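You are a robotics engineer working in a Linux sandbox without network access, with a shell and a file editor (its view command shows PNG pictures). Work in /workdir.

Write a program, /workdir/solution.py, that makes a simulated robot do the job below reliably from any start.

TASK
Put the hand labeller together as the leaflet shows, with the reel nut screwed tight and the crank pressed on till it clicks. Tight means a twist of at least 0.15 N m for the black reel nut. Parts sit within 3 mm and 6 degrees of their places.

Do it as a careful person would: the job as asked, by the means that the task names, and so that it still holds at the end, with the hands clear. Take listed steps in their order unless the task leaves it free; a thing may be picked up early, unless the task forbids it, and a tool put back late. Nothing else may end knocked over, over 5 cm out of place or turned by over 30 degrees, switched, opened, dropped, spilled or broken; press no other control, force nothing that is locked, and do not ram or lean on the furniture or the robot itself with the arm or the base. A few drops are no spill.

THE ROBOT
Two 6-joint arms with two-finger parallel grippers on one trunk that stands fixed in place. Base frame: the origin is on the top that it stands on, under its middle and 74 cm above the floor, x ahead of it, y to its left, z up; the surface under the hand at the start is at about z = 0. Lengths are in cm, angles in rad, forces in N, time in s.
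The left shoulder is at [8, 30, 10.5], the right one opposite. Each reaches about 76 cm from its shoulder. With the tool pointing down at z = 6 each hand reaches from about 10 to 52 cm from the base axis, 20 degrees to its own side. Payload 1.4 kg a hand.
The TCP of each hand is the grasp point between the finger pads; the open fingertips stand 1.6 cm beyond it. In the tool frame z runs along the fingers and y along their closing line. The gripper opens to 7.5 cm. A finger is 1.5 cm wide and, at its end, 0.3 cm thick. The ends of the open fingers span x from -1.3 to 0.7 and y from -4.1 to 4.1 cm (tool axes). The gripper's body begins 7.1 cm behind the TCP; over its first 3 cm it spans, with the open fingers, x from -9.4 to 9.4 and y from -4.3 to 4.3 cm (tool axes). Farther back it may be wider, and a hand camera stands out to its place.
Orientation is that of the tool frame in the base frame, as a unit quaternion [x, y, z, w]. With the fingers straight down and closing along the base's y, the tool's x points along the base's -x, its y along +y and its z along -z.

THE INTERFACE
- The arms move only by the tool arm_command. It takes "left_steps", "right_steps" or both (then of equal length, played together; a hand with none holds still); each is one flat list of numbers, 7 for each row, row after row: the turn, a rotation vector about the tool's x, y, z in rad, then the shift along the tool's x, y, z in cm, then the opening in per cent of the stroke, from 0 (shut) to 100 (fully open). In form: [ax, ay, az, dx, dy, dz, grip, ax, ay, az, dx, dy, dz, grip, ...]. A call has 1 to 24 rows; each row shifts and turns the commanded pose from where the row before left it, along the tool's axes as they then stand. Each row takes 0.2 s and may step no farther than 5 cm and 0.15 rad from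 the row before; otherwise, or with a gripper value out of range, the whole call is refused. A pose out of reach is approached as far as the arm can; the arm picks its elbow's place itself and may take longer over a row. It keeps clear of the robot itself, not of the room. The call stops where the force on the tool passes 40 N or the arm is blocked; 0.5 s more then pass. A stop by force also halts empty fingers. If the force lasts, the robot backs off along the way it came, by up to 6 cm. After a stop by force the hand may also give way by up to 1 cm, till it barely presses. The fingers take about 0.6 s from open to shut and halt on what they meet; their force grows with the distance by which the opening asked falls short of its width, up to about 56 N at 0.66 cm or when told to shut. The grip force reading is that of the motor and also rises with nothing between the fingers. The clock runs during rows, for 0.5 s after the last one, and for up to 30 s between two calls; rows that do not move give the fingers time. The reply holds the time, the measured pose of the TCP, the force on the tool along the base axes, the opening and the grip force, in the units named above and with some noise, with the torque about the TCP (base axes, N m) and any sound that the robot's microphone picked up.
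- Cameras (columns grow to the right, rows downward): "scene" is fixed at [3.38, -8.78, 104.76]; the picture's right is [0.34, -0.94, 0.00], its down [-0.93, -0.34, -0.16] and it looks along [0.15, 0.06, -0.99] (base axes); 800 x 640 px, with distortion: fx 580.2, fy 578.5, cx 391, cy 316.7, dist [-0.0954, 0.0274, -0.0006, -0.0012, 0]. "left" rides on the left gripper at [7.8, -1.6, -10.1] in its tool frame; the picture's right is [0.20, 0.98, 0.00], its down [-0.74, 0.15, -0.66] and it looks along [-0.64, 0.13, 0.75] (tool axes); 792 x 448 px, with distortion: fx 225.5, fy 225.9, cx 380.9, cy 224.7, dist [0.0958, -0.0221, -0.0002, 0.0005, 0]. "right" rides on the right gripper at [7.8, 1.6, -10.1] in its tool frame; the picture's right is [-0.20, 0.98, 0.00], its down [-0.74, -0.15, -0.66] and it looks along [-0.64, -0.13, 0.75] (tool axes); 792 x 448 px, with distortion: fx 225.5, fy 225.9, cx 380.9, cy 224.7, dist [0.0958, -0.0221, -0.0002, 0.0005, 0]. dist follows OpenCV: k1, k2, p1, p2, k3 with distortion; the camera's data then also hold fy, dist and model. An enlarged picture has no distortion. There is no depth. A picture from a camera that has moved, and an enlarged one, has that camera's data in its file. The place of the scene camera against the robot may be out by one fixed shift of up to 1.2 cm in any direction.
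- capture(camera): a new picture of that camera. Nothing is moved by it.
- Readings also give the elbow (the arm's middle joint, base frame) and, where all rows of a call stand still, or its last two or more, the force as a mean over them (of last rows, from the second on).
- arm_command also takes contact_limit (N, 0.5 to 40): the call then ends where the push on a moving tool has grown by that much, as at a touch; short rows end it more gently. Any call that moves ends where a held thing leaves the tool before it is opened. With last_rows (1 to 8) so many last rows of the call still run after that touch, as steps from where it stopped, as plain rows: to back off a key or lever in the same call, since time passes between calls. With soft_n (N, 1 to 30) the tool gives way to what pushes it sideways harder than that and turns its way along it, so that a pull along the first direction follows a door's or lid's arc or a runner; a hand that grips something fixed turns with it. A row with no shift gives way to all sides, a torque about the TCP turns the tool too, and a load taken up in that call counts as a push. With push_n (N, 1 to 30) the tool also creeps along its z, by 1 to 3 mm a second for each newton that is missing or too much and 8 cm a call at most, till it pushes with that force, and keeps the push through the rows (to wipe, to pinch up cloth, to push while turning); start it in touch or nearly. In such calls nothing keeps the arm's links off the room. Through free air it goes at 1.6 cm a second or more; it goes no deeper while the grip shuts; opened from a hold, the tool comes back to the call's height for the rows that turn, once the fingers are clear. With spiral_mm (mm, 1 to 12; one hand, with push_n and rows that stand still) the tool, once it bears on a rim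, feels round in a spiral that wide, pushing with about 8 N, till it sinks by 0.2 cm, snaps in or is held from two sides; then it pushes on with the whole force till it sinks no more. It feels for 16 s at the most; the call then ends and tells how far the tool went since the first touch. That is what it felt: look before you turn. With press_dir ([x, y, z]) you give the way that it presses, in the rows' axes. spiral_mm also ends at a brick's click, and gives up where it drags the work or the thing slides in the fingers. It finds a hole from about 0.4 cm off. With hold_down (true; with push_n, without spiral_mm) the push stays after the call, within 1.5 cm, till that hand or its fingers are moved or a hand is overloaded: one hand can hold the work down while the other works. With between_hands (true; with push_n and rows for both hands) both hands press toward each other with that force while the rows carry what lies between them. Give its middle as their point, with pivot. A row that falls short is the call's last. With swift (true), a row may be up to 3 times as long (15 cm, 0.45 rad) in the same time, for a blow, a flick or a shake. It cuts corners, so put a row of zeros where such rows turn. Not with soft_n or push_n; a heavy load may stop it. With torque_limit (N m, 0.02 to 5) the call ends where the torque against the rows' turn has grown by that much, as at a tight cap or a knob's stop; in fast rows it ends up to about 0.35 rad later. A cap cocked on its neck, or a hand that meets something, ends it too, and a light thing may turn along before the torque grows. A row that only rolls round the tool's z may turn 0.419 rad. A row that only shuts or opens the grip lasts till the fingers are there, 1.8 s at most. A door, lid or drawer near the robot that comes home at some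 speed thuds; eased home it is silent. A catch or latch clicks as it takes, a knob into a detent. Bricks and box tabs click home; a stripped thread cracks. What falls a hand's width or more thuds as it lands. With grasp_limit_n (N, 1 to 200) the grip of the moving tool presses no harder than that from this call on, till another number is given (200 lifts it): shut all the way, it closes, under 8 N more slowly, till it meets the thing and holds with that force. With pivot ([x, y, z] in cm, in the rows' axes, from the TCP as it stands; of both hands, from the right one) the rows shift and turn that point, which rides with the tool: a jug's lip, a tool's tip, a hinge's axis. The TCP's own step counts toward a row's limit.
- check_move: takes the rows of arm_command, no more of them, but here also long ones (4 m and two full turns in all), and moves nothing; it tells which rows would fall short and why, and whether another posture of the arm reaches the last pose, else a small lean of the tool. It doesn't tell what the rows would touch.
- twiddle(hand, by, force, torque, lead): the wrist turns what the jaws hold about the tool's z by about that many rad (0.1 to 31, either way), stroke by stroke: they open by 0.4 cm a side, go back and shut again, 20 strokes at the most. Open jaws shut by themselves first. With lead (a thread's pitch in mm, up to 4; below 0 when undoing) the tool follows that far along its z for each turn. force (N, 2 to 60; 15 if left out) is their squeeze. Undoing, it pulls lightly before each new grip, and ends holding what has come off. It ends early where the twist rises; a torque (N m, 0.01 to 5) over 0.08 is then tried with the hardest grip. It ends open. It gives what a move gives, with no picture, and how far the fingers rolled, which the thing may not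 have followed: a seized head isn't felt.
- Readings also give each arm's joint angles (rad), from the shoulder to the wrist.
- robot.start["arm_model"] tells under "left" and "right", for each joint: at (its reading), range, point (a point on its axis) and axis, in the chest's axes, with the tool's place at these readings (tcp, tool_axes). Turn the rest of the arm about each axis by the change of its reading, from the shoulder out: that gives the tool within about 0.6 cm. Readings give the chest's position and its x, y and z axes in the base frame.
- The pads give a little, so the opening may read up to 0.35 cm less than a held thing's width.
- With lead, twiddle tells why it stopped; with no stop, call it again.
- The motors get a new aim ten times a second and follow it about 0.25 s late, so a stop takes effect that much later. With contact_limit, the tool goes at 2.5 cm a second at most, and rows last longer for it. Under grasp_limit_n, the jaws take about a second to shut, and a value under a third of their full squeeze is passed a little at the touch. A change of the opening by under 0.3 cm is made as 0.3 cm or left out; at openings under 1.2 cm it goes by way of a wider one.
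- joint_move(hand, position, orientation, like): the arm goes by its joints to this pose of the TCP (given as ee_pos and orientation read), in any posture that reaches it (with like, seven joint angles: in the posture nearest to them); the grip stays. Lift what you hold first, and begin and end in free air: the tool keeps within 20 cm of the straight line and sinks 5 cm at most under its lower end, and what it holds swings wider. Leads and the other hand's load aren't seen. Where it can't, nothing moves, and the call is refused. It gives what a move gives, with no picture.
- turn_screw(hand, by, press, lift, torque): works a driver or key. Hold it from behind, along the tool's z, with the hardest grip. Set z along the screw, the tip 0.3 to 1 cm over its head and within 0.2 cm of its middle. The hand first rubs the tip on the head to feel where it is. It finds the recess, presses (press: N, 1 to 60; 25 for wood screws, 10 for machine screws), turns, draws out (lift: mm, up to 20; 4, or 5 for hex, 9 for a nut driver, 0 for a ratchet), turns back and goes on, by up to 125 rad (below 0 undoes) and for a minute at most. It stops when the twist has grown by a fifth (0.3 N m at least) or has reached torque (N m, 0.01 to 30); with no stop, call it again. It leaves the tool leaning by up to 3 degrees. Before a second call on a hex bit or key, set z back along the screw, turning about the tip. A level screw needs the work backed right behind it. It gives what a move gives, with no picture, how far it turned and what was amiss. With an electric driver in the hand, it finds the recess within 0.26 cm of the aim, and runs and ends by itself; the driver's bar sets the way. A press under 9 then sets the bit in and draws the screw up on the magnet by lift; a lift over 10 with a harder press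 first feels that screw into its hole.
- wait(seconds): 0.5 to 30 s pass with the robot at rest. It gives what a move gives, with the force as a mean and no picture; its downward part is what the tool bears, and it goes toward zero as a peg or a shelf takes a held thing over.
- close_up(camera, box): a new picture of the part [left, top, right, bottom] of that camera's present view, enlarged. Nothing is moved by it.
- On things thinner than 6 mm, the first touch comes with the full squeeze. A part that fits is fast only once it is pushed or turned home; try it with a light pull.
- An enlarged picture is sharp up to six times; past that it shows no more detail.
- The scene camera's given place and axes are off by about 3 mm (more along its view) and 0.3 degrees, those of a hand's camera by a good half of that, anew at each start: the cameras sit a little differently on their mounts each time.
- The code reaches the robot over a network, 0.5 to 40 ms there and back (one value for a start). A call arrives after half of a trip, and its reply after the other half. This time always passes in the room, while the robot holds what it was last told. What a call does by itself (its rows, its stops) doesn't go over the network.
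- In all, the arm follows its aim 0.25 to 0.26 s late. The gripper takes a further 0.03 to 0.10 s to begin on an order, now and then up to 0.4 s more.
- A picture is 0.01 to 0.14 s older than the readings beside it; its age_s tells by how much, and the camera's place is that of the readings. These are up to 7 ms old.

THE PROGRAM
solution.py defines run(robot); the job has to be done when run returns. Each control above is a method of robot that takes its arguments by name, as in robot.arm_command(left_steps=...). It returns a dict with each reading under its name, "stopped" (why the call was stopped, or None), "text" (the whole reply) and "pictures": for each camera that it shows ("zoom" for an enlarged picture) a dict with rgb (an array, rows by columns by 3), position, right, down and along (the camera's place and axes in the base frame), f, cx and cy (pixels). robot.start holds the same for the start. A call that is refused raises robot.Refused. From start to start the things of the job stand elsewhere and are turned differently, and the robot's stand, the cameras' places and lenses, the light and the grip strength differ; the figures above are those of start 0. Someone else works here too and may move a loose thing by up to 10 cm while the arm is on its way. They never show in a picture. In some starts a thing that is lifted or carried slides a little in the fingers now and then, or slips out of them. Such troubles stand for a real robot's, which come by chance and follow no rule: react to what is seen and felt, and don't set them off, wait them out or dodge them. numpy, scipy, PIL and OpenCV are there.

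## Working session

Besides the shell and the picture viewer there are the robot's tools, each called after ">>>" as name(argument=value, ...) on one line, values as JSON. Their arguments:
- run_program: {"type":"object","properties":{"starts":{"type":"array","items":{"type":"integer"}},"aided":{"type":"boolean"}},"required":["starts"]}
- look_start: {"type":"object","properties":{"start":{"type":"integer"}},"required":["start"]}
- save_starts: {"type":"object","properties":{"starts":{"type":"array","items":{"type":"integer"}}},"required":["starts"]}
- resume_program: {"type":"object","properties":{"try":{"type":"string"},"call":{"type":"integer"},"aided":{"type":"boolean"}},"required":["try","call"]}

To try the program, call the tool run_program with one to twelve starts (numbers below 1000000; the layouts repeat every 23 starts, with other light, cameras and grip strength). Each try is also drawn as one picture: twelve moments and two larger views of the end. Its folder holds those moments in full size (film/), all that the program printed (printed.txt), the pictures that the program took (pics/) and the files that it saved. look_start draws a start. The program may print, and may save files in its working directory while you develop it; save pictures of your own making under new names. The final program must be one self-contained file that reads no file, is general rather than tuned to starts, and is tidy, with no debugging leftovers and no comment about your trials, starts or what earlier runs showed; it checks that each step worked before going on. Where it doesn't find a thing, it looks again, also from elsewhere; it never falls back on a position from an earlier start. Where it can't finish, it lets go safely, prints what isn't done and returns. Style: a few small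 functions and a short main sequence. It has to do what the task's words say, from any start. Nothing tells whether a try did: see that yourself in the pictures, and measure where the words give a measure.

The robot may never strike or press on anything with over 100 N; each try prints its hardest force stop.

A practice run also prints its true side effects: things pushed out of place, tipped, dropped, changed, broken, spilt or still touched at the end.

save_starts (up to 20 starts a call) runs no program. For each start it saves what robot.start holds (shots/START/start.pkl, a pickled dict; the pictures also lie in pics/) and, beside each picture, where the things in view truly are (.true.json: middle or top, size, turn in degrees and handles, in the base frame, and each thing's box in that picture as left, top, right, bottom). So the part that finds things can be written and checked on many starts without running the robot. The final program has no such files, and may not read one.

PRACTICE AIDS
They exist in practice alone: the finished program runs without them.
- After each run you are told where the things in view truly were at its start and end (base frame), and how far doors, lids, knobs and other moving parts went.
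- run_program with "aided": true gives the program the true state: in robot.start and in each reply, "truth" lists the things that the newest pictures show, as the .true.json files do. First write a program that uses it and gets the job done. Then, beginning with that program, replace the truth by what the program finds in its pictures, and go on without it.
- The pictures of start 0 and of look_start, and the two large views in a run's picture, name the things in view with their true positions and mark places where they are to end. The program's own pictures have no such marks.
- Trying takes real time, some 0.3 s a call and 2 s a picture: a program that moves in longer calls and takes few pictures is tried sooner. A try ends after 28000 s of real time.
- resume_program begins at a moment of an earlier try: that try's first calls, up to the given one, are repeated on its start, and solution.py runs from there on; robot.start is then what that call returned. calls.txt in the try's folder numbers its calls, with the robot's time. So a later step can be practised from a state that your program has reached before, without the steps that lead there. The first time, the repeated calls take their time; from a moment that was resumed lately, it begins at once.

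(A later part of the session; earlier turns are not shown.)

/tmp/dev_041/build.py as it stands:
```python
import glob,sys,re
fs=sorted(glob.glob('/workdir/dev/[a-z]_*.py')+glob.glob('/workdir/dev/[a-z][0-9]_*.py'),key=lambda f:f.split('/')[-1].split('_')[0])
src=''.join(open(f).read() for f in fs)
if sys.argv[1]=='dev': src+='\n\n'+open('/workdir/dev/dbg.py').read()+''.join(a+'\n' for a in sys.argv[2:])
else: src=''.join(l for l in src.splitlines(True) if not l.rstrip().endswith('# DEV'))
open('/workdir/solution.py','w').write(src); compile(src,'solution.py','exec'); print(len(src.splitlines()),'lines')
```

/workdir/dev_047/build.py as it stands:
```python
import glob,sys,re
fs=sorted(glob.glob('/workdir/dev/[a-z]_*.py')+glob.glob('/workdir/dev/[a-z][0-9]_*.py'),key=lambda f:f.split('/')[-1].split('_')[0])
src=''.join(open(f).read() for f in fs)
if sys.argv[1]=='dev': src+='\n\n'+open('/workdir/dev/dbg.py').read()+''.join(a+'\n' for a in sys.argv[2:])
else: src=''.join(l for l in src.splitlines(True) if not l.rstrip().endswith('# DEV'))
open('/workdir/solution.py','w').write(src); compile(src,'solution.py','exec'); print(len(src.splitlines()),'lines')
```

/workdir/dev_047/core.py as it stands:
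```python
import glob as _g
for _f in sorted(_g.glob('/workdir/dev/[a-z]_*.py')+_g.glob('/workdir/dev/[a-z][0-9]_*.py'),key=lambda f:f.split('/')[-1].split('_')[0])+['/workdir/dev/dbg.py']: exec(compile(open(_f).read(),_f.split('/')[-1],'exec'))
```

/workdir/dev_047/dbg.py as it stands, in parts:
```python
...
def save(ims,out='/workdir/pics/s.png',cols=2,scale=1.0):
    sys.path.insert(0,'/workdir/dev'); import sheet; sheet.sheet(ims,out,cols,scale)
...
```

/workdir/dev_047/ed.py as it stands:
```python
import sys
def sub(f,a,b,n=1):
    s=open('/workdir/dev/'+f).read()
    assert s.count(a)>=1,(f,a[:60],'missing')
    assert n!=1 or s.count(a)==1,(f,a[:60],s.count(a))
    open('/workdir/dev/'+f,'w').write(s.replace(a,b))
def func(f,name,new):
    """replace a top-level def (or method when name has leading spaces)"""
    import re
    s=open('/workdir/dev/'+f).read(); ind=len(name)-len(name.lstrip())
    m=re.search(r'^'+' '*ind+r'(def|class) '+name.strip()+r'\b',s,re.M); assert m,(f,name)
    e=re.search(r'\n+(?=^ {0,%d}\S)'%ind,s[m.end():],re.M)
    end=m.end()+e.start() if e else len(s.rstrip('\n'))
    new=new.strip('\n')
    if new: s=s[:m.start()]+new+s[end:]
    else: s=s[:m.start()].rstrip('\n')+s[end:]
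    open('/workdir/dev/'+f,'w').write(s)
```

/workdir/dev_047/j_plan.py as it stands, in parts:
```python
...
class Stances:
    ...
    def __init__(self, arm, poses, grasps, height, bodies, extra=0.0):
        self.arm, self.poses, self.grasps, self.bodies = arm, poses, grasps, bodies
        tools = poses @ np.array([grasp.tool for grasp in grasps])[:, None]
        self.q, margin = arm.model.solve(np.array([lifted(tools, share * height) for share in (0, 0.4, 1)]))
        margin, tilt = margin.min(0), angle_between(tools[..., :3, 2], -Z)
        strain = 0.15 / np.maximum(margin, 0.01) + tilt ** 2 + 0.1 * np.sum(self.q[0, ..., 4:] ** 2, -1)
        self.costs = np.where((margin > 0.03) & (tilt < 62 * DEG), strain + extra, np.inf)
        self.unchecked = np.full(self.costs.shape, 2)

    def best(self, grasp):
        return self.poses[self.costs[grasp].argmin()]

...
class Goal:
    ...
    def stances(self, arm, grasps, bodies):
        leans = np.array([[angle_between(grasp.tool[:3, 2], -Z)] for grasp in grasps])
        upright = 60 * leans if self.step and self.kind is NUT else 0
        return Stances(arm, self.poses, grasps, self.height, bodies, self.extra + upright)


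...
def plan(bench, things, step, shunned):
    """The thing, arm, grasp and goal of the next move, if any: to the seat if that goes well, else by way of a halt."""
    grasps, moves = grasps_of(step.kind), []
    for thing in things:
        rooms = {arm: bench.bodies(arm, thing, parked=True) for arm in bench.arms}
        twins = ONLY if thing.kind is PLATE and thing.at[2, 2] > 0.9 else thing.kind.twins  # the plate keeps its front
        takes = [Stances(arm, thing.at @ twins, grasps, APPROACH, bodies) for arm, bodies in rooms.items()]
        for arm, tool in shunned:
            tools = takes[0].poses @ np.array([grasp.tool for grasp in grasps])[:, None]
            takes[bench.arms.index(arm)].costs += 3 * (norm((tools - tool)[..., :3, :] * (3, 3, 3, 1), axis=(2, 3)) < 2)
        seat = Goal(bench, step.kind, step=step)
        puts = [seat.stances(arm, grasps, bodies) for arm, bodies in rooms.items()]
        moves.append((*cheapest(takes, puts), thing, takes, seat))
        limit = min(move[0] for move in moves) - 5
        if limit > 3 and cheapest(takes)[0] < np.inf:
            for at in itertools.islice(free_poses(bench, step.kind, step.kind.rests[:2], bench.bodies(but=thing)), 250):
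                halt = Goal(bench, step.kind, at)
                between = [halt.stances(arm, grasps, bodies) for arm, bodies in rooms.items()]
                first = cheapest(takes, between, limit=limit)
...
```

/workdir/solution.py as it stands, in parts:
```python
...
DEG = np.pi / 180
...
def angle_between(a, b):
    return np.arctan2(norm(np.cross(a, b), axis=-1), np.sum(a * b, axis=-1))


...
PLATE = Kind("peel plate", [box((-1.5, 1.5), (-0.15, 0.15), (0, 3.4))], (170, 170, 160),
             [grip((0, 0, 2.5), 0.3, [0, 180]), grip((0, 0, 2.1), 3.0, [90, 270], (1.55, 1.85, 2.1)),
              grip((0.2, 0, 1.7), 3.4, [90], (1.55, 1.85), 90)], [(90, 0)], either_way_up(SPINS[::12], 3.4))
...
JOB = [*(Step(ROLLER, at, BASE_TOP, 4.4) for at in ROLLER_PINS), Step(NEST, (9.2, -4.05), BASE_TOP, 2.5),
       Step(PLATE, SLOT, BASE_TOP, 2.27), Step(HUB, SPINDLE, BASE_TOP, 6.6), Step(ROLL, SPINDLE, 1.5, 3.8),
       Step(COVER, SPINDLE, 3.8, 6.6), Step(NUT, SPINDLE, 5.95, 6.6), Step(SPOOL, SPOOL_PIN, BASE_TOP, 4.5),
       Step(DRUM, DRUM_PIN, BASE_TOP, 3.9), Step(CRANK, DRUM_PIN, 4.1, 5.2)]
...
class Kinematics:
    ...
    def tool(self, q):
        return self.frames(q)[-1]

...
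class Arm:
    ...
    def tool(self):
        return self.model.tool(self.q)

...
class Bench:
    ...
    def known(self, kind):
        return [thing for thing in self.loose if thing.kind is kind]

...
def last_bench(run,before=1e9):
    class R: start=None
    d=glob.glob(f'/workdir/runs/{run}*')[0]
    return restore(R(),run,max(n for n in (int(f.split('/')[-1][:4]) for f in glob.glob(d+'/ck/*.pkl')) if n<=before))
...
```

View /workdir/pics/s.png

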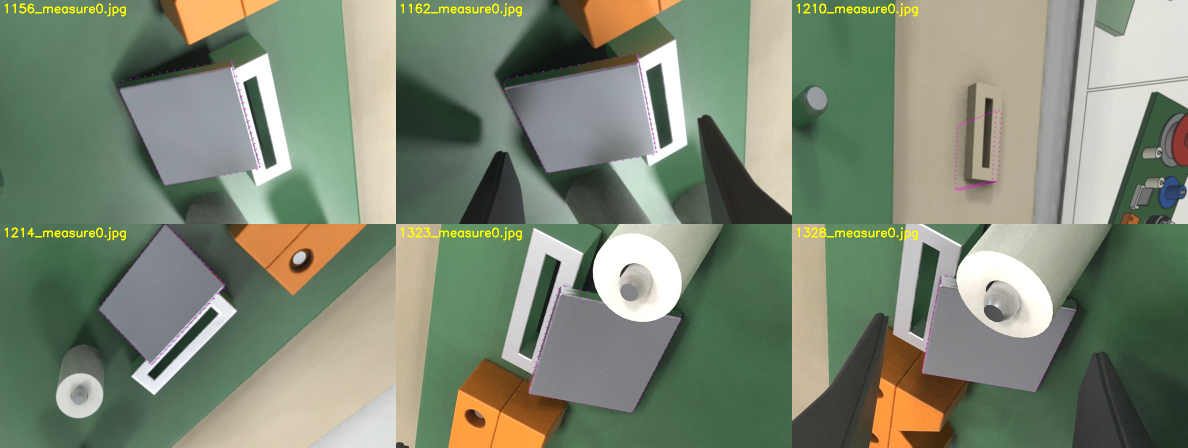

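```bash
cd /workdir; python3 - <<'E'
exec(open('dev/ed.py').read())
sub('j_plan.py',"""        for arm, tool in shunned:
            tools = takes[0].poses @ np.array([grasp.tool for grasp in grasps])[:, None]
            takes[bench.arms.index(arm)].costs += 3 * (norm((tools - tool)[..., :3, :] * (3, 3, 3, 1), axis=(2, 3)) < 2)
""","""        for stances, (arm, tool) in itertools.product(takes, shunned):
            stances.shun(tool, stances.arm is arm)
""")
sub('j_plan.py',"""        tools = poses @ np.array([grasp.tool for grasp in grasps])[:, None]
        self.q, margin""","""        self.tools = tools = poses @ np.array([grasp.tool for grasp in grasps])[:, None]
        self.q, margin""")
sub('j_plan.py',"""    def best(self, grasp):""","""    def shun(self, tool, same_arm):
        \"\"\"Raise the cost of stances that close the fingers where a tool pose does, and more if they repeat it.\"\"\"
        apart = (self.tools - tool)[..., :3, :]
        self.costs += 2 * ((norm(apart[..., 3], axis=2) < 4) & (np.abs(self.tools[..., :3, 1] @ tool[:3, 1]) > 0.9))
        self.costs += 2 * same_arm * (norm(apart * (3, 3, 3, 1), axis=(2, 3)) < 2)

    def best(self, grasp):""")
E
python3 dev/build.py final; awk 'length>120' solution.py; grep -n "note(\|picture(\|DEV\|Spy\|checkpoint\|maybe_drop\| DO\b" solution.py; cp solution.py final_050.py
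sed -n 1,110p solution.py
```

```text
1917 lines
"""Put the hand labeller together as its leaflet shows.

The scene camera finds the board, the base and the loose parts by their colours and outlines. Each hand's camera
then measures the part, its hold between the fingers and the base, from which the soft arms' errors are learnt.
Every step is checked by sight, touch or sound, and is tried again from a fresh look if it fails.
"""
import contextlib
import copy
import functools
import itertools
import re

import cv2
import numpy as np
from numpy.linalg import inv, norm
from scipy.ndimage import median_filter
from scipy.spatial import ConvexHull
from scipy.spatial.transform import Rotation

# ---------------------------------------------------------------- poses (4 x 4, cm and rad)

X, Y, Z = np.eye(3)
DEG = np.pi / 180
RANDOM = np.random.default_rng(1)


def pose(at=(0, 0, 0), turn=(0, 0, 0)):
    """Pose(s) from a place and a rotation vector."""
    at, turn = np.broadcast_arrays(np.array(at, float), np.array(turn, float))
    out = np.zeros(at.shape[:-1] + (4, 4))
    out[..., :3, :3] = Rotation.from_rotvec(turn.reshape(-1, 3).copy()).as_matrix().reshape(at.shape + (3,))
    out[..., :3, 3], out[..., 3, 3] = at, 1
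    return out


def frame(x, y, z, at):
    out = np.eye(4)
    out[:3] = np.column_stack([x, y, z, at])
    return out


def spin(axis, angle):
    return pose(turn=np.multiply.outer(angle, axis))


def turn_of(p):
    return Rotation.from_matrix(p[..., :3, :3]).as_rotvec()


def place(p, points):
    """Points carried by a pose."""
    return np.asarray(points) @ np.swapaxes(p[..., :3, :3], -1, -2) + (p[:3, 3] if p.ndim == 2 else p[..., None, :3, 3])


def nudge(p, step):
    """A pose turned about its own origin by step[:3] and shifted by step[3:], both along the outer axes."""
    out = pose(turn=step[:3]) @ p
    out[:3, 3] = p[:3, 3] + step[3:]
    return out


def gap(start, goal):
    """The step that nudges start onto goal."""
    return np.r_[turn_of(goal @ inv(start)), goal[:3, 3] - start[:3, 3]]


def unit(v):
    return v / np.maximum(norm(v, axis=-1, keepdims=True), 1e-9)


def angle_between(a, b):
    return np.arctan2(norm(np.cross(a, b), axis=-1), np.sum(a * b, axis=-1))


def levelled(p, height):
    """A pose with the same place and heading seen from above, but upright and at this height."""
    return pose((*p[:2, 3], height), np.arctan2(p[1, 0], p[0, 0]) * Z)


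def within(p, points, half_x, half_y):
    """Which points lie over a level rectangle about a pose."""
    return (np.abs((points[..., :2] - p[:2, 3]) @ p[:2, :2]) < (half_x, half_y)).all(-1)


# ---------------------------------------------------------------- shapes

class Solid:
    """A convex body; its edges count by weight in a fit. An inner one stands for a bore or a mark on another."""

    def __init__(self, points, weight=1.0, inner=False):
        self.points, self.weight, self.inner = np.array(points, float), weight, inner
        hull = ConvexHull(self.points)
        self.planes = np.unique(hull.equations.round(5), axis=0)
        face, corner = np.nonzero(hull.neighbors > np.arange(len(hull.simplices))[:, None])
        normals = hull.equations[np.stack([face, hull.neighbors[face, corner]], 1), :3]
        ends = np.stack([hull.simplices[face, (corner + k) % 3] for k in (1, 2)], 1)
        bend = angle_between(normals[:, 0], normals[:, 1])
        self.ends, self.normals, self.sharp = ends[bend > 0.01], normals[bend > 0.01], bend[bend > 0.01] > 50 * DEG
        self.middle = (self.points.min(0) + self.points.max(0)) / 2
        self.half, self.radius = np.ptp(self.points, axis=0) / 2, norm(self.points - self.middle, axis=1).max()

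    def outline(self, eye, spacing):
        """Evenly spread points, with their directions, on the edges that show from eye."""
        facing = np.einsum("eki,ei->ek", self.normals, eye - self.points[self.ends[:, 0]]) > 0.05
        ends = self.ends[(facing[:, 0] != facing[:, 1]) | (facing.all(1) & self.sharp)]
        start, span = self.points[ends[:, 0]], self.points[ends[:, 1]] - self.points[ends[:, 0]]
        length = norm(span, axis=1)
        count = np.floor(length / spacing + np.arange(len(ends)) * 0.618 % 1).astype(int)
        edge = np.repeat(np.arange(len(ends)), count)
        share = (np.arange(len(edge)) - (np.cumsum(count) - count)[edge] + 0.5) / count[edge]
```

```bash
cd /workdir; python3 - <<'E'
exec(open('dev/ed.py').read())
sub('j_plan.py',"self.costs += 2 * ((norm(apart[..., 3], axis=2) < 4) & (np.abs(self.tools[..., :3, 1] @ tool[:3, 1]) > 0.9))","self.costs += (norm(apart[..., 3], axis=2) < 4) & (np.abs(self.tools[..., :3, 1] @ tool[:3, 1]) > 0.9)")
sub('j_plan.py',"self.costs += 2 * same_arm","self.costs += 3 * same_arm")
E
cat > /tmp/t.py <<'E'
exec(open('/workdir/dev/core.py').read())
import os; os.chdir('/tmp')
b=last_bench('049_start12',140)
print([t.kind.name for t in b.loose],[t.kind.name for t in b.fitted])
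sh=[]
for k in range(5):
    t,arm,g,goal=plan(b,b.known(PLATE),JOB[3],sh); sh.append((arm,t.at@g.tool)); print(arm.hand,g.width,round(angle_between(g.tool[:3,2],-Z)/DEG),bool(goal.step))
E
python3 /tmp/t.py 2>&1 | tail -12; python3 dev/build.py final; cp solution.py final_050.py
```

```text
['red cover', 'blue spool', 'orange nest', 'grey hub', 'label roll', 'black drum', 'black nut', 'crank', 'peel plate'] ['white roller', 'white roller']
[115 t0 r0] plan peel plate cost 1.8 right lean 10 grip 0.3 seat tilt 10
right 0.3 10 True
[115 t0 r0] plan peel plate cost 3.8 left lean 38 grip 0.3 seat tilt 38
left 0.3 38 True
[115 t0 r0] plan peel plate cost 4.0 right lean 10 grip 3.0 seat tilt 10
right 3.0 10 True
[115 t0 r0] plan peel plate cost 4.9 right lean 38 grip 0.3 seat tilt 38
right 0.3 38 True
[115 t0 r0] plan peel plate cost 6.1 right lean 38 grip 3.0 seat tilt 38
right 3.0 38 True
1917 lines
```

>>> run_program(starts=[64,65,66,67,68,69,70,71,72,73,74,75])

```text
start 64: the program ran to its end; ended at 727 s after 492 calls; force stops 0; side effects: none; picture: runs/050_start64/film.png
truly, at the start (base frame, cm): labeller base middle [33.2, -1.8, 4.3], turned -90.0 degrees; grey reel hub middle [46.8, 23.3, 2.1], turned -87.0 degrees; ampoule label roll middle [37.0, 15.9, 1.9], turned 101.0 degrees; red reel cover middle [28.5, 31.6, 1.4], turned -176.0 degrees; white guide roller middle [29.6, 24.3, 2.2], turned 60.0 degrees; white guide roller middle [21.1, -11.0, 2.2], turned 131.0 degrees; steel peel plate middle [46.2, -7.8, 2.5], turned -90.0 degrees; blue take-up spool middle [49.2, -28.4, 2.3], turned -96.0 degrees; black drive drum middle [47.9, -16.2, 2.8], turned 106.0 degrees; orange ampoule nest middle [21.6, -34.2, 1.6], turned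 -125.0 degrees; black reel nut middle [46.0, 1.8, 1.5], turned 30.0 degrees; crank middle [32.2, -21.8, 1.8], turned -116.0 degrees; labeller work board middle [35.2, -1.8, 1.0], turned -90.0 degrees; labeller leaflet middle [62.5, -2.0, 13.3], turned -90.0 degrees
truly, at the end (base frame, cm): labeller base middle [33.2, -1.8, 4.3], turned -90.0 degrees; grey reel hub middle [34.4, 6.0, 3.6], turned -128.0 degrees; ampoule label roll middle [34.4, 6.0, 3.7], turned 66.0 degrees; red reel cover middle [34.4, 6.0, 5.6], turned 109.0 degrees; white guide roller middle [28.0, 1.8, 3.7], turned 28.0 degrees; white guide roller middle [31.4, -2.2, 3.7], turned 132.0 degrees; steel peel plate middle [29.2, -5.5, 4.0], turned -90.0 degrees; blue take-up spool middle [37.4, -1.8, 3.8], turned -51.0 degrees; black drive drum middle [36.2, -8.6, 4.3], turned -166.0 degrees; orange ampoule nest middle [29.1, -11.0, 3.1], turned -90.0 degrees; black reel nut middle [34.3, 6.0, 6.9], turned -31.0 degrees; crank middle [36.2, -10.3, 7.1], turned -91.0 degrees

start 65: the program ran to its end; ended at 739 s after 604 calls; force stops 0; side effects: none; picture: runs/050_start65/film.png
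truly, at the start (base frame, cm): labeller base middle [33.0, -2.0, 4.3], turned -90.0 degrees; grey reel hub middle [49.7, 29.3, 2.1], turned -125.0 degrees; ampoule label roll middle [34.8, 19.4, 1.9], turned 71.0 degrees; red reel cover middle [24.3, 24.7, 1.5], turned 72.0 degrees; white guide roller middle [13.4, 6.0, 1.4], turned 82.0 degrees; white guide roller middle [20.9, -33.8, 2.2], turned -8.0 degrees; steel peel plate middle [46.0, -8.0, 2.5], turned -90.0 degrees; blue take-up spool middle [45.5, -33.1, 2.3], turned -146.0 degrees; black drive drum middle [39.3, -23.9, 2.8], turned -126.0 degrees; orange ampoule nest middle [25.9, -24.5, 1.6], turned -81.0 degrees; black reel nut middle [45.8, 7.4, 1.5], turned 26.0 degrees; crank middle [32.9, -31.5, 1.8], turned 136.0 degrees; labeller work board middle [35.0, -2.0, 1.0], turned -90.0 degrees; labeller leaflet middle [61.8, -4.6, 13.3], turned -90.0 degrees
truly, at the end (base frame, cm): labeller base middle [33.0, -2.0, 4.3], turned -90.0 degrees; grey reel hub middle [34.2, 5.8, 3.6], turned -170.0 degrees; ampoule label roll middle [34.3, 5.8, 3.7], turned 40.0 degrees; red reel cover middle [34.2, 5.8, 5.6], turned 10.0 degrees; white guide roller middle [31.2, -2.4, 3.7], turned 51.0 degrees; white guide roller middle [27.8, 1.6, 3.7], turned 114.0 degrees; steel peel plate middle [29.0, -5.6, 4.0], turned -90.0 degrees; blue take-up spool middle [37.2, -2.0, 3.8], turned -101.0 degrees; black drive drum middle [36.0, -8.8, 4.3], turned -49.0 degrees; orange ampoule nest middle [29.0, -11.2, 3.1], turned -90.0 degrees; black reel nut middle [34.2, 5.8, 6.9], turned -180.0 degrees; crank middle [36.0, -10.5, 7.1], turned -90.0 degrees

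start 66: the program ran to its end; ended at 833 s after 730 calls; force stops 0; side effects: none; picture: runs/050_start66/film.png
truly, at the start (base frame, cm): labeller base middle [33.0, -6.8, 4.3], turned -90.0 degrees; grey reel hub middle [38.3, 22.5, 2.1], turned 10.0 degrees; ampoule label roll middle [34.6, 11.7, 1.9], turned -90.0 degrees; red reel cover middle [12.8, -7.0, 0.7], turned 88.0 degrees; white guide roller middle [25.4, 15.6, 2.2], turned 105.0 degrees; white guide roller middle [23.4, -39.1, 2.2], turned -113.0 degrees; steel peel plate middle [46.0, -12.9, 2.5], turned -90.0 degrees; blue take-up spool middle [47.5, -32.7, 2.3], turned -90.0 degrees; black drive drum middle [47.1, 1.9, 2.8], turned -173.0 degrees; orange ampoule nest middle [29.0, -36.1, 1.6], turned 100.0 degrees; black reel nut middle [47.6, 13.2, 1.5], turned 4.0 degrees; crank middle [35.6, -38.7, 1.8], turned 5.0 degrees; labeller work board middle [35.0, -6.8, 1.0], turned -90.0 degrees; labeller leaflet middle [62.1, -7.4, 13.3], turned -90.0 degrees; red tape gun middle [24.9, 68.5, 2.9], turned 0.0 degrees
truly, at the end (base frame, cm): labeller base middle [33.0, -6.8, 4.3], turned -90.0 degrees; grey reel hub middle [34.2, 0.9, 3.6], turned -17.0 degrees; ampoule label roll middle [34.3, 0.9, 3.7], turned -112.0 degrees; red reel cover middle [34.2, 1.0, 5.6], turned 116.0 degrees; white guide roller middle [27.8, -3.2, 3.7], turned 60.0 degrees; white guide roller middle [31.2, -7.2, 3.7], turned -23.0 degrees; steel peel plate middle [29.0, -10.4, 4.0], turned -90.0 degrees; blue take-up spool middle [37.3, -6.8, 3.8], turned -58.0 degrees; black drive drum middle [36.0, -13.7, 4.3], turned -10.0 degrees; orange ampoule nest middle [28.9, -16.0,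 3.1], turned -90.0 degrees; black reel nut middle [34.3, 1.0, 6.9], turned -80.0 degrees; crank middle [36.0, -15.4, 7.1], turned -90.0 degrees; red tape gun middle [24.9, 68.5, 2.9], turned 0.0 degrees
Trouble: the white roller slipped out of the fingers
Trouble: the white roller isn't where it was
Trouble: the orange nest slipped out of the fingers

start 67: the program ran to its end; ended at 709 s after 529 calls; force stops 0; side effects: none; picture: runs/050_start67/film.png
truly, at the start (base frame, cm): labeller base middle [33.0, -2.0, 4.3], turned -90.0 degrees; grey reel hub middle [35.8, 27.9, 2.1], turned 177.0 degrees; ampoule label roll middle [34.5, 16.5, 1.9], turned -90.0 degrees; red reel cover middle [23.3, 21.6, 1.5], turned 49.0 degrees; white guide roller middle [10.5, 5.4, 1.4], turned -84.0 degrees; white guide roller middle [20.5, -18.6, 2.2], turned -29.0 degrees; steel peel plate middle [46.0, -8.0, 2.5], turned -90.0 degrees; blue take-up spool middle [41.8, -33.1, 2.3], turned 163.0 degrees; black drive drum middle [48.7, -2.4, 2.8], turned -92.0 degrees; orange ampoule nest middle [26.8, -32.1, 1.6], turned -132.0 degrees; black reel nut middle [48.4, 4.0, 1.5], turned 144.0 degrees; crank middle [30.8, -23.8, 1.8], turned -95.0 degrees; labeller work board middle [35.0, -2.0, 1.0], turned -90.0 degrees; labeller leaflet middle [62.5, -2.0, 13.3], turned -90.0 degrees
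truly, at the end (base frame, cm): labeller base middle [33.0, -2.0, 4.3], turned -90.0 degrees; grey reel hub middle [34.2, 5.8, 3.6], turned 129.0 degrees; ampoule label roll middle [34.1, 5.9, 3.7], turned -120.0 degrees; red reel cover middle [34.2, 5.8, 5.6], turned 3.0 degrees; white guide roller middle [31.2, -2.4, 3.7], turned -130.0 degrees; white guide roller middle [27.8, 1.6, 3.7], turned 16.0 degrees; steel peel plate middle [29.0, -5.6, 4.0], turned -90.0 degrees; blue take-up spool middle [37.2, -2.0, 3.8], turned -152.0 degrees; black drive drum middle [36.0, -8.8, 4.3], turned -19.0 degrees; orange ampoule nest middle [28.9, -11.2, 3.1], turned -90.0 degrees; black reel nut middle [34.2, 5.8, 6.9], turned -5.0 degrees; crank middle [36.0, -10.5, 7.1], turned -91.0 degrees

start 68: the program ran to its end; ended at 699 s after 490 calls; force stops 0; side effects: none; picture: runs/050_start68/film.png
truly, at the start (base frame, cm): labeller base middle [33.0, -7.0, 4.3], turned -90.0 degrees; grey reel hub middle [48.1, 26.6, 2.0], turned 133.0 degrees; ampoule label roll middle [48.0, 9.7, 1.9], turned 86.0 degrees; red reel cover middle [12.7, 7.5, 0.7], turned -100.0 degrees; white guide roller middle [25.3, 17.8, 2.2], turned 18.0 degrees; white guide roller middle [16.2, -12.0, 1.4], turned 23.0 degrees; steel peel plate middle [46.0, -13.0, 2.5], turned -90.0 degrees; blue take-up spool middle [45.1, -39.1, 2.3], turned 119.0 degrees; black drive drum middle [47.9, -6.8, 2.8], turned -59.0 degrees; orange ampoule nest middle [23.7, -30.2, 1.6], turned -46.0 degrees; black reel nut middle [44.3, 2.3, 1.5], turned 39.0 degrees; crank middle [31.4, -28.8, 1.8], turned -127.0 degrees; labeller work board middle [35.0, -7.0, 1.0], turned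 -90.0 degrees; labeller leaflet middle [62.5, -7.0, 13.3], turned -90.0 degrees; red tape gun middle [24.9, 68.5, 2.9], turned 0.0 degrees
truly, at the end (base frame, cm): labeller base middle [33.0, -7.0, 4.3], turned -90.0 degrees; grey reel hub middle [34.2, 0.8, 3.6], turned 72.0 degrees; ampoule label roll middle [34.2, 0.7, 3.7], turned 64.0 degrees; red reel cover middle [34.2, 0.8, 5.6], turned -68.0 degrees; white guide roller middle [27.8, -3.4, 3.7], turned -11.0 degrees; white guide roller middle [31.2, -7.4, 3.7], turned 23.0 degrees; steel peel plate middle [29.0, -10.6, 4.0], turned -90.0 degrees; blue take-up spool middle [37.2, -7.0, 3.8], turned 166.0 degrees; black drive drum middle [36.0, -13.8, 4.3], turned 24.0 degrees; orange ampoule nest middle [28.9, -16.2, 3.1], turned -89.0 degrees; black reel nut middle [34.2, 0.8, 6.9], turned 151.0 degrees; crank middle [35.9, -15.6, 7.1], turned -94.0 degrees

start 69: the program ran to its end; ended at 892 s after 582 calls; force stops 0; side effects: none; picture: runs/050_start69/film.png
truly, at the start (base frame, cm): labeller base middle [28.6, 4.4, 4.3], turned -89.0 degrees; grey reel hub middle [28.6, 34.9, 2.1], turned 35.0 degrees; ampoule label roll middle [39.4, 22.7, 1.9], turned -20.0 degrees; red reel cover middle [11.9, 13.0, 1.1], turned 162.0 degrees; white guide roller middle [14.0, 31.3, 1.4], turned 13.0 degrees; white guide roller middle [16.1, -5.1, 2.2], turned 174.0 degrees; steel peel plate middle [41.7, -1.5, 2.5], turned -89.0 degrees; blue take-up spool middle [38.6, -21.1, 2.3], turned -54.0 degrees; black drive drum middle [39.3, -14.0, 2.8], turned -89.0 degrees; orange ampoule nest middle [9.0, -11.6, 0.8], turned 116.0 degrees; black reel nut middle [39.3,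 3.4, 1.5], turned -45.0 degrees; crank middle [29.4, -30.2, 1.1], turned 23.0 degrees; labeller work board middle [30.6, 4.4, 1.0], turned -89.0 degrees; labeller leaflet middle [57.5, 3.0, 13.3], turned -90.0 degrees
truly, at the end (base frame, cm): labeller base middle [28.7, 4.4, 4.3], turned -89.0 degrees; grey reel hub middle [29.8, 12.2, 3.6], turned -13.0 degrees; ampoule label roll middle [29.8, 12.1, 3.7], turned -58.0 degrees; red reel cover middle [29.8, 12.2, 5.6], turned 178.0 degrees; white guide roller middle [23.4, 7.9, 3.7], turned 176.0 degrees; white guide roller middle [26.8, 3.9, 3.7], turned 162.0 degrees; steel peel plate middle [24.7, 0.7, 4.0], turned -89.0 degrees; blue take-up spool middle [32.8, 4.4, 3.8], turned -5.0 degrees; black drive drum middle [31.7, -2.4, 4.3], turned -134.0 degrees; orange ampoule nest middle [24.7, -4.9, 3.1], turned -90.0 degrees; black reel nut middle [29.8, 12.2, 6.9], turned -179.0 degrees; crank middle [31.6, -4.1, 7.1], turned -92.0 degrees
Trouble: the orange nest slipped out of the fingers

start 70: the program ran to its end; ended at 778 s after 588 calls; force stops 0; side effects: none; picture: runs/050_start70/film.png
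truly, at the start (base frame, cm): labeller base middle [32.8, -8.6, 4.3], turned -90.0 degrees; grey reel hub middle [41.8, 23.7, 2.1], turned -118.0 degrees; ampoule label roll middle [34.2, 9.9, 1.9], turned -90.0 degrees; red reel cover middle [24.0, 22.3, 1.5], turned 38.0 degrees; white guide roller middle [21.0, -11.4, 2.2], turned 112.0 degrees; white guide roller middle [15.3, 6.3, 1.4], turned 102.0 degrees; steel peel plate middle [45.8, -14.5, 2.5], turned -90.0 degrees; blue take-up spool middle [30.6, -39.5, 2.3], turned 58.0 degrees; black drive drum middle [44.4, -22.0, 2.8], turned 82.0 degrees; orange ampoule nest middle [18.2, -22.1, 1.3], turned 170.0 degrees; black reel nut middle [47.6, 0.8, 1.5], turned 7.0 degrees; crank middle [32.1, -32.6, 1.8], turned 26.0 degrees; labeller work board middle [34.8, -8.6, 1.0], turned -90.0 degrees; labeller leaflet middle [62.5, -7.0, 13.3], turned -90.0 degrees; red tape gun middle [24.9, 68.5, 2.9], turned 0.0 degrees
truly, at the end (base frame, cm): labeller base middle [32.8, -8.6, 4.3], turned -90.0 degrees; grey reel hub middle [33.9, -0.8, 3.6], turned -154.0 degrees; ampoule label roll middle [34.0, -0.9, 3.7], turned -103.0 degrees; red reel cover middle [33.9, -0.8, 5.6], turned -23.0 degrees; white guide roller middle [31.0, -9.0, 3.7], turned 98.0 degrees; white guide roller middle [27.6, -5.0, 3.7], turned 117.0 degrees; steel peel plate middle [28.8, -12.2, 4.0], turned -90.0 degrees; blue take-up spool middle [37.0, -8.6, 3.8], turned 117.0 degrees; black drive drum middle [35.8, -15.3, 4.3], turned 130.0 degrees; orange ampoule nest middle [28.8, -17.8, 3.1], turned -89.0 degrees; black reel nut middle [33.9, -0.8, 6.9], turned -51.0 degrees; crank middle [35.8, -17.1, 7.1], turned -90.0 degrees

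start 71: the program ran to its end; ended at 752 s after 542 calls; force stops 0; side effects: none; picture: runs/050_start71/film.png
truly, at the start (base frame, cm): labeller base middle [33.0, -2.0, 4.3], turned -90.0 degrees; grey reel hub middle [38.6, 25.9, 2.1], turned -172.0 degrees; ampoule label roll middle [47.0, -0.8, 1.9], turned -79.0 degrees; red reel cover middle [24.4, 20.2, 1.5], turned -164.0 degrees; white guide roller middle [20.1, 2.5, 2.2], turned -68.0 degrees; white guide roller middle [11.7, -15.9, 1.4], turned -165.0 degrees; steel peel plate middle [46.0, -8.0, 2.5], turned -90.0 degrees; blue take-up spool middle [48.6, -31.6, 2.3], turned 80.0 degrees; black drive drum middle [48.1, -16.5, 2.8], turned -91.0 degrees; orange ampoule nest middle [25.7, -23.6, 1.6], turned 125.0 degrees; black reel nut middle [49.8, 12.5, 1.5], turned 106.0 degrees; crank middle [40.5, -31.2, 1.8], turned -155.0 degrees; labeller work board middle [35.0, -2.0, 1.0], turned -90.0 degrees; labeller leaflet middle [62.5, -2.0, 13.3], turned -90.0 degrees
truly, at the end (base frame, cm): labeller base middle [33.0, -2.0, 4.3], turned -90.0 degrees; grey reel hub middle [34.2, 5.8, 3.6], turned 144.0 degrees; ampoule label roll middle [34.2, 5.9, 3.7], turned -69.0 degrees; red reel cover middle [34.2, 5.8, 5.6], turned -179.0 degrees; white guide roller middle [31.2, -2.4, 3.7], turned -85.0 degrees; white guide roller middle [27.8, 1.6, 3.7], turned -120.0 degrees; steel peel plate middle [29.0, -5.6, 4.0], turned -90.0 degrees; blue take-up spool middle [37.2, -2.0, 3.8], turned 123.0 degrees; black drive drum middle [36.0, -8.8, 4.3], turned -3.0 degrees; orange ampoule nest middle [29.0, -11.2, 3.1], turned -90.0 degrees; black reel nut middle [34.2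, 5.8, 6.9], turned -103.0 degrees; crank middle [36.0, -10.5, 7.1], turned -91.0 degrees

start 72: the program ran to its end; ended at 669 s after 480 calls; force stops 0; side effects: none; picture: runs/050_start72/film.png
truly, at the start (base frame, cm): labeller base middle [33.0, -2.0, 4.3], turned -90.0 degrees; grey reel hub middle [30.9, 28.1, 2.1], turned 110.0 degrees; ampoule label roll middle [45.8, 8.5, 1.9], turned -10.0 degrees; red reel cover middle [12.1, 15.1, 0.7], turned -124.0 degrees; white guide roller middle [22.0, 6.0, 2.2], turned -73.0 degrees; white guide roller middle [15.3, -12.3, 1.4], turned -51.0 degrees; steel peel plate middle [46.0, -8.0, 2.5], turned -90.0 degrees; blue take-up spool middle [32.4, -20.6, 2.3], turned -66.0 degrees; black drive drum middle [48.4, -23.6, 2.8], turned -68.0 degrees; orange ampoule nest middle [9.2, -14.0, 0.8], turned -17.0 degrees; black reel nut middle [32.5, 17.9, 1.5], turned -116.0 degrees; crank middle [31.4, -32.5, 1.8], turned -102.0 degrees; labeller work board middle [35.0, -2.0, 1.0], turned -90.0 degrees; labeller leaflet middle [61.9, 3.1, 13.3], turned -88.0 degrees
truly, at the end (base frame, cm): labeller base middle [33.0, -2.0, 4.3], turned -90.0 degrees; grey reel hub middle [34.3, 5.8, 3.6], turned 63.0 degrees; ampoule label roll middle [34.3, 5.8, 3.7], turned -40.0 degrees; red reel cover middle [34.2, 5.8, 5.6], turned -139.0 degrees; white guide roller middle [27.9, 1.6, 3.7], turned -57.0 degrees; white guide roller middle [31.3, -2.4, 3.7], turned -49.0 degrees; steel peel plate middle [29.0, -5.6, 4.0], turned -90.0 degrees; blue take-up spool middle [37.2, -1.9, 3.8], turned -34.0 degrees; black drive drum middle [36.0, -8.8, 4.3], turned 7.0 degrees; orange ampoule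 nest middle [29.0, -11.2, 3.1], turned -90.0 degrees; black reel nut middle [34.2, 5.8, 6.9], turned -79.0 degrees; crank middle [36.0, -10.5, 7.1], turned -91.0 degrees
Trouble: the hand met something

start 73: the program ran to its end; ended at 747 s after 597 calls; force stops 0; side effects: none; picture: runs/050_start73/film.png
truly, at the start (base frame, cm): labeller base middle [32.9, -9.6, 4.3], turned -90.0 degrees; grey reel hub middle [50.3, 19.9, 2.1], turned 106.0 degrees; ampoule label roll middle [34.5, 8.9, 1.9], turned -90.0 degrees; red reel cover middle [24.3, 20.6, 1.5], turned 41.0 degrees; white guide roller middle [13.6, -7.4, 1.4], turned 14.0 degrees; white guide roller middle [29.8, -37.8, 2.2], turned 102.0 degrees; steel peel plate middle [45.9, -15.7, 2.5], turned -90.0 degrees; blue take-up spool middle [44.2, -39.6, 2.3], turned 92.0 degrees; black drive drum middle [48.2, -25.1, 2.8], turned -172.0 degrees; orange ampoule nest middle [20.7, -33.8, 1.6], turned 126.0 degrees; black reel nut middle [49.4, -7.3, 1.5], turned 51.0 degrees; crank middle [30.6, -27.0, 1.8], turned -106.0 degrees; labeller work board middle [34.9, -9.6, 1.0], turned -90.0 degrees; labeller leaflet middle [62.5, -12.0, 13.3], turned -90.0 degrees; red tape gun middle [24.9, 63.5, 2.9], turned 0.0 degrees
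truly, at the end (base frame, cm): labeller base middle [32.9, -9.6, 4.3], turned -90.0 degrees; grey reel hub middle [34.1, -1.8, 3.6], turned 76.0 degrees; ampoule label roll middle [34.1, -1.9, 3.7], turned -102.0 degrees; red reel cover middle [34.1, -1.8, 5.6], turned 23.0 degrees; white guide roller middle [31.1, -10.0, 3.7], turned -32.0 degrees; white guide roller middle [27.7, -5.9, 3.7], turned 162.0 degrees; steel peel plate middle [28.9, -13.2, 4.0], turned -90.0 degrees; blue take-up spool middle [37.1, -9.6, 3.8], turned 138.0 degrees; black drive drum middle [35.8, -16.4, 4.3], turned -67.0 degrees; orange ampoule nest middle [28.8, -18.7, 3.1], turned -89.0 degrees; black reel nut middle [34.1, -1.8, 6.9], turned -65.0 degrees; crank middle [35.8, -18.2, 7.1], turned -92.0 degrees
Trouble: the arm doesn't get there

start 74: the program ran to its end; ended at 744 s after 530 calls; force stops 0; side effects: none; picture: runs/050_start74/film.png
truly, at the start (base frame, cm): labeller base middle [33.0, 8.0, 4.3], turned -90.0 degrees; grey reel hub middle [44.9, 38.4, 2.1], turned -105.0 degrees; ampoule label roll middle [34.5, 26.5, 1.9], turned -90.0 degrees; red reel cover middle [21.8, 30.5, 1.5], turned 27.0 degrees; white guide roller middle [28.4, 41.9, 1.4], turned 164.0 degrees; white guide roller middle [8.2, -10.8, 1.4], turned -139.0 degrees; steel peel plate middle [46.0, 2.0, 2.5], turned -90.0 degrees; blue take-up spool middle [36.7, -24.1, 2.3], turned 116.0 degrees; black drive drum middle [46.0, -9.0, 2.8], turned 158.0 degrees; orange ampoule nest middle [27.3, -20.7, 1.6], turned 108.0 degrees; black reel nut middle [46.8, 16.0, 1.5], turned -28.0 degrees; crank middle [51.0, -19.7, 1.5], turned 46.0 degrees; labeller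 work board middle [35.0, 8.0, 1.0], turned -90.0 degrees; labeller leaflet middle [61.6, 8.5, 13.3], turned -89.0 degrees
truly, at the end (base frame, cm): labeller base middle [33.0, 8.0, 4.3], turned -90.0 degrees; grey reel hub middle [34.3, 15.8, 3.6], turned -161.0 degrees; ampoule label roll middle [34.3, 15.9, 3.7], turned -109.0 degrees; red reel cover middle [34.2, 15.8, 5.6], turned -52.0 degrees; white guide roller middle [27.8, 11.6, 3.7], turned 89.0 degrees; white guide roller middle [31.2, 7.6, 3.7], turned -156.0 degrees; steel peel plate middle [29.0, 4.4, 4.0], turned -90.0 degrees; blue take-up spool middle [37.2, 8.0, 3.8], turned 145.0 degrees; black drive drum middle [36.0, 1.2, 4.3], turned -57.0 degrees; orange ampoule nest middle [29.0, -1.2, 3.1], turned -90.0 degrees; black reel nut middle [34.2, 15.8, 6.9], turned -121.0 degrees; crank middle [36.0, -0.5, 7.1], turned -92.0 degrees

start 75: the program ran to its end; ended at 774 s after 561 calls; force stops 0; side effects: none; picture: runs/050_start75/film.png
truly, at the start (base frame, cm): labeller base middle [33.0, 8.0, 4.3], turned -90.0 degrees; grey reel hub middle [32.9, 40.4, 2.1], turned -70.0 degrees; ampoule label roll middle [34.5, 26.5, 1.9], turned -90.0 degrees; red reel cover middle [11.0, 14.7, 0.7], turned -115.0 degrees; white guide roller middle [16.1, -2.5, 1.4], turned -172.0 degrees; white guide roller middle [12.5, 1.7, 1.4], turned 33.0 degrees; steel peel plate middle [46.0, 2.0, 2.5], turned -90.0 degrees; blue take-up spool middle [47.5, -25.6, 2.1], turned -149.0 degrees; black drive drum middle [37.7, -11.7, 2.8], turned 42.0 degrees; orange ampoule nest middle [28.2, -24.2, 1.6], turned 33.0 degrees; black reel nut middle [41.9, 29.0, 1.5], turned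 87.0 degrees; crank middle [30.8, -10.6, 1.8], turned -87.0 degrees; labeller work board middle [35.0, 8.0, 1.0], turned -90.0 degrees; labeller leaflet middle [62.1, 8.2, 13.3], turned -89.0 degrees
truly, at the end (base frame, cm): labeller base middle [33.0, 8.0, 4.3], turned -90.0 degrees; grey reel hub middle [34.2, 15.8, 3.6], turned -115.0 degrees; ampoule label roll middle [34.3, 15.8, 3.7], turned -28.0 degrees; red reel cover middle [34.2, 15.8, 5.6], turned -57.0 degrees; white guide roller middle [27.8, 11.6, 3.7], turned -143.0 degrees; white guide roller middle [31.2, 7.6, 3.7], turned 3.0 degrees; steel peel plate middle [29.0, 4.4, 4.0], turned -90.0 degrees; blue take-up spool middle [37.2, 8.0, 3.8], turned -72.0 degrees; black drive drum middle [36.0, 1.2, 4.3], turned 104.0 degrees; orange ampoule nest middle [28.9, -1.2, 3.1], turned -90.0 degrees; black reel nut middle [34.2, 15.8, 6.9], turned 33.0 degrees; crank middle [36.0, -0.6, 7.1], turned -92.0 degrees
Trouble: the orange nest slipped out of the fingers
Trouble: the label roll slipped out of the fingers
Trouble: the black drum isn't where it was
```

```bash
cd /workdir; ls runs/050_start72; tail -3 runs/050_start72/calls.txt | cut -c1-200; grep -c . runs/050_start72/calls.txt; grep -i "snap\|heard\|torque" runs/050_start72/calls.txt | tail -5 | cut -c1-200
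```

```text
calls.txt
film
film.png
pics
printed.txt
solution.py
478 664.0 s arm_command
479 664.7 s arm_command
480 669.4 s arm_command
480
```

View /workdir/runs/050_start72/film.png

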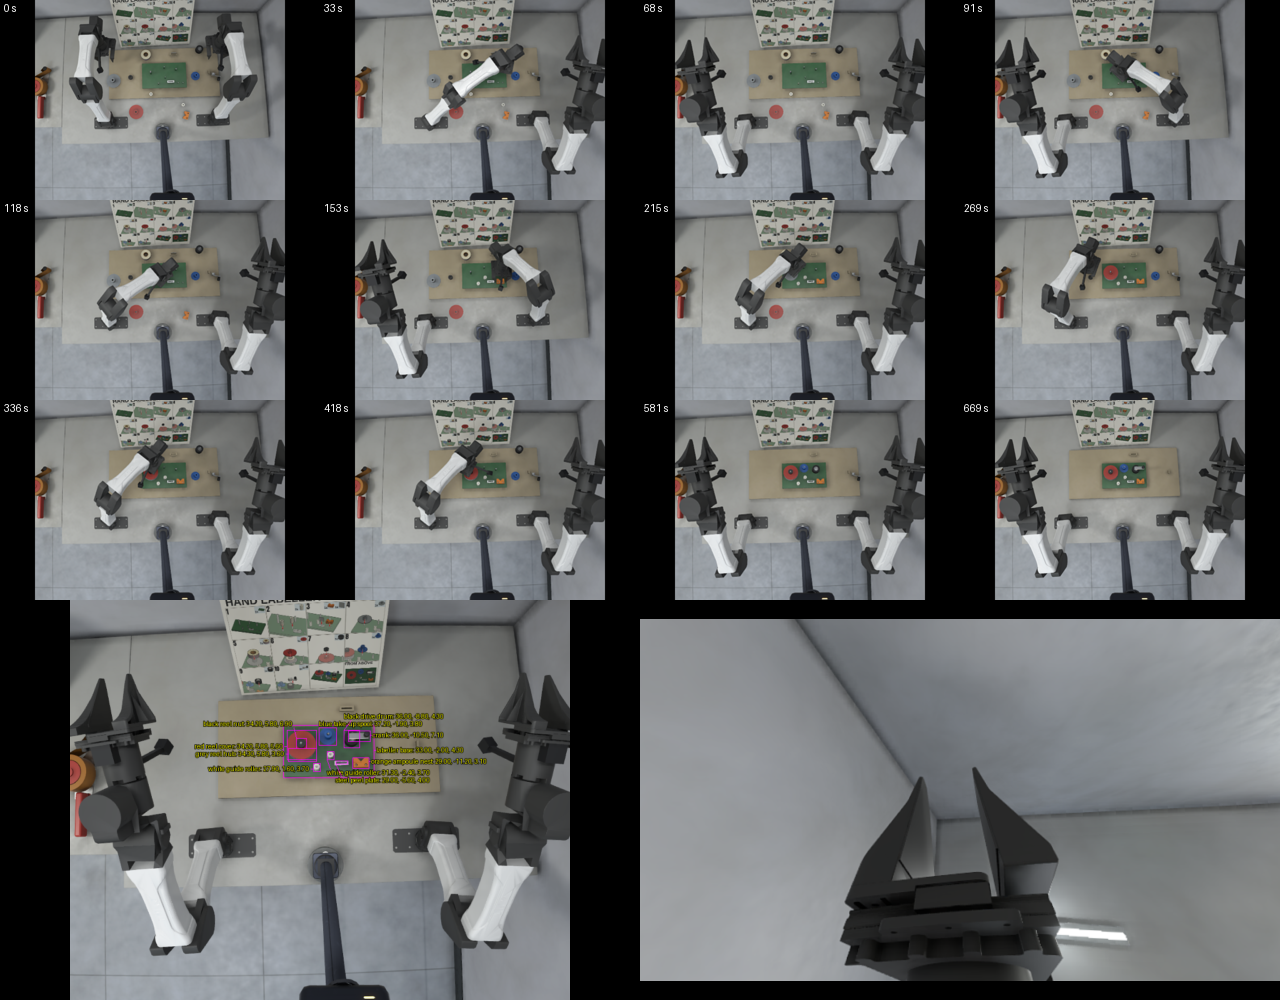

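```bash
cd /workdir; awk '$2>535 && $2<600' runs/050_start72/calls.txt | awk '{printf "%s:%s:%s ", $1,$2,substr($4,1,5)}'; echo; ls runs/050_start72/pics | grep png | sort -n | tail -32 | tr '\n' ' '; grep -h "met something" runs/04[5-9]*/log.txt | wc -l; for f in $(grep -l "met something" runs/04[5-9]*/log.txt); do echo $f; grep -B2 "met something" $f | sed 's/  */ /g' | cut -c1-100 | head -3; done
```

```text
374:537.4:arm_c 375:537.4:close 376:539.7:arm_c 377:540.4:arm_c 378:540.4:close 379:542.1:arm_c 380:542.2:close 381:544.0:arm_c 382:545.8:arm_c 383:545.8:close 384:548.1:arm_c 385:548.1:close 386:548.1:close 387:549.7:arm_c 388:549.7:close 389:549.7:close 390:551.1:arm_c 391:551.9:arm_c 392:554.2:arm_c 393:555.1:arm_c 394:556.8:arm_c 395:556.8:close 396:567.4:arm_c 397:567.4:close 398:569.8:arm_c 399:569.8:close 400:571.6:arm_c 401:572.3:arm_c 402:573.0:arm_c 403:573.7:arm_c 404:574.5:arm_c 405:576.8:arm_c 406:580.5:arm_c 407:580.5:close 408:580.8:close 409:581.1:close 410:592.5:arm_c 411:592.5:close 412:595.2:arm_c 413:595.2:close 414:597.0:arm_c 415:597.0:close 416:598.7:arm_c 
419_zoom.png 422_zoom.png 424_zoom.png 427_zoom.png 429_zoom.png 430_zoom.png 433_zoom.png 434_zoom.png 440_zoom.png 442_zoom.png 444_zoom.png 453_zoom.png 454_zoom.png 455_zoom.png 457_zoom.png 459_zoom.png 461_zoom.png 465_zoom.png 467_zoom.png 468_zoom.png 471_zoom.png 472_zoom.png 481_zoom.png 482_zoom.png 490_zoom.png 491_zoom.png 502_zoom.png 504_zoom.png 506_zoom.png 514_zoom.png 516_zoom.png 523_zoom.png 11
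runs/046_start20/log.txt
[417 t324 r490] measure peel plate flat 0.00 free 0.00 seen 65 sunk 1.00 [ 31.67 -10.14 1.97] free-f
[419 t327 r493] measure peel plate flat 0.86 free 0.85 seen 82 sunk 0.00 [ 31.7 -10.16 1.98] free-fl
[422 t331 r503] TROUBLE the hand met something
runs/047_start10/log.txt
[318 t286 r447] load plain 0.72 free 0.75 seen 57 w 2.88 plain [-0. -0.02 0. -0.03 -0. -0.05] free [
[318 t286 r449] sight left score 0.68 seen 933 reach 0.5 chi 20 [-0.03 0.09 -0.27] [-0.6 0.1 0. ]
[320 t289 r457] TROUBLE the hand met something
runs/049_start10/log.txt
[826 t859 r1294] sight left score 0.65 seen 911 reach 0.5 chi 0 [ 0.01 0.01 -0.01] [-0. -0. -0.1]
[834 t867 r1300] down 6 True [ 0.02 -0.02 0.01 0.02 0.2 1.41] [-0.5, 3.3, 2.3]
[841 t872 r1305] TROUBLE the hand met something
runs/049_start14/log.txt
[459 t434 r731] measure peel plate flat 0.67 free 0.66 seen 82 sunk 0.00 [ 31.43 -16.24 2.46] free-f
[461 t437 r733] measure peel plate flat 0.72 free 0.60 seen 107 sunk 0.00 [ 31.44 -16.21 2.46] free-
[462 t439 r737] TROUBLE the hand met something
runs/049_start16/log.txt
[540 t497 r908] load plain 0.53 free 0.75 seen 57 w 2.91 plain [-0. -0.03 -0. -0.07 0.02 -0.09] free
[540 t497 r908] sight right score 0.64 seen 989 reach 0.5 chi 1 [-0.05 -0.03 0. ] [-0.1 0.1 0.1]
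[541 t499 r910] TROUBLE the hand met something
```

```bash
cd /workdir; cat > solution.py <<'E'
import numpy as np
from PIL import Image
def run(robot):
    s=robot.start
    for k in ('t','left_force','right_force','left_ee_pos','right_ee_pos','left_width','right_width','stopped'): print(k,s.get(k))
    r=robot.wait(seconds=1); print(r['left_force'],r['right_force'])
    for h in ('left','right'):
        p=robot.close_up(camera=h,box=[250,150,550,400])['pictures']['zoom']; Image.fromarray(p['rgb']).save(f'my_{h}.png')
E
```

```text
(no output)
```

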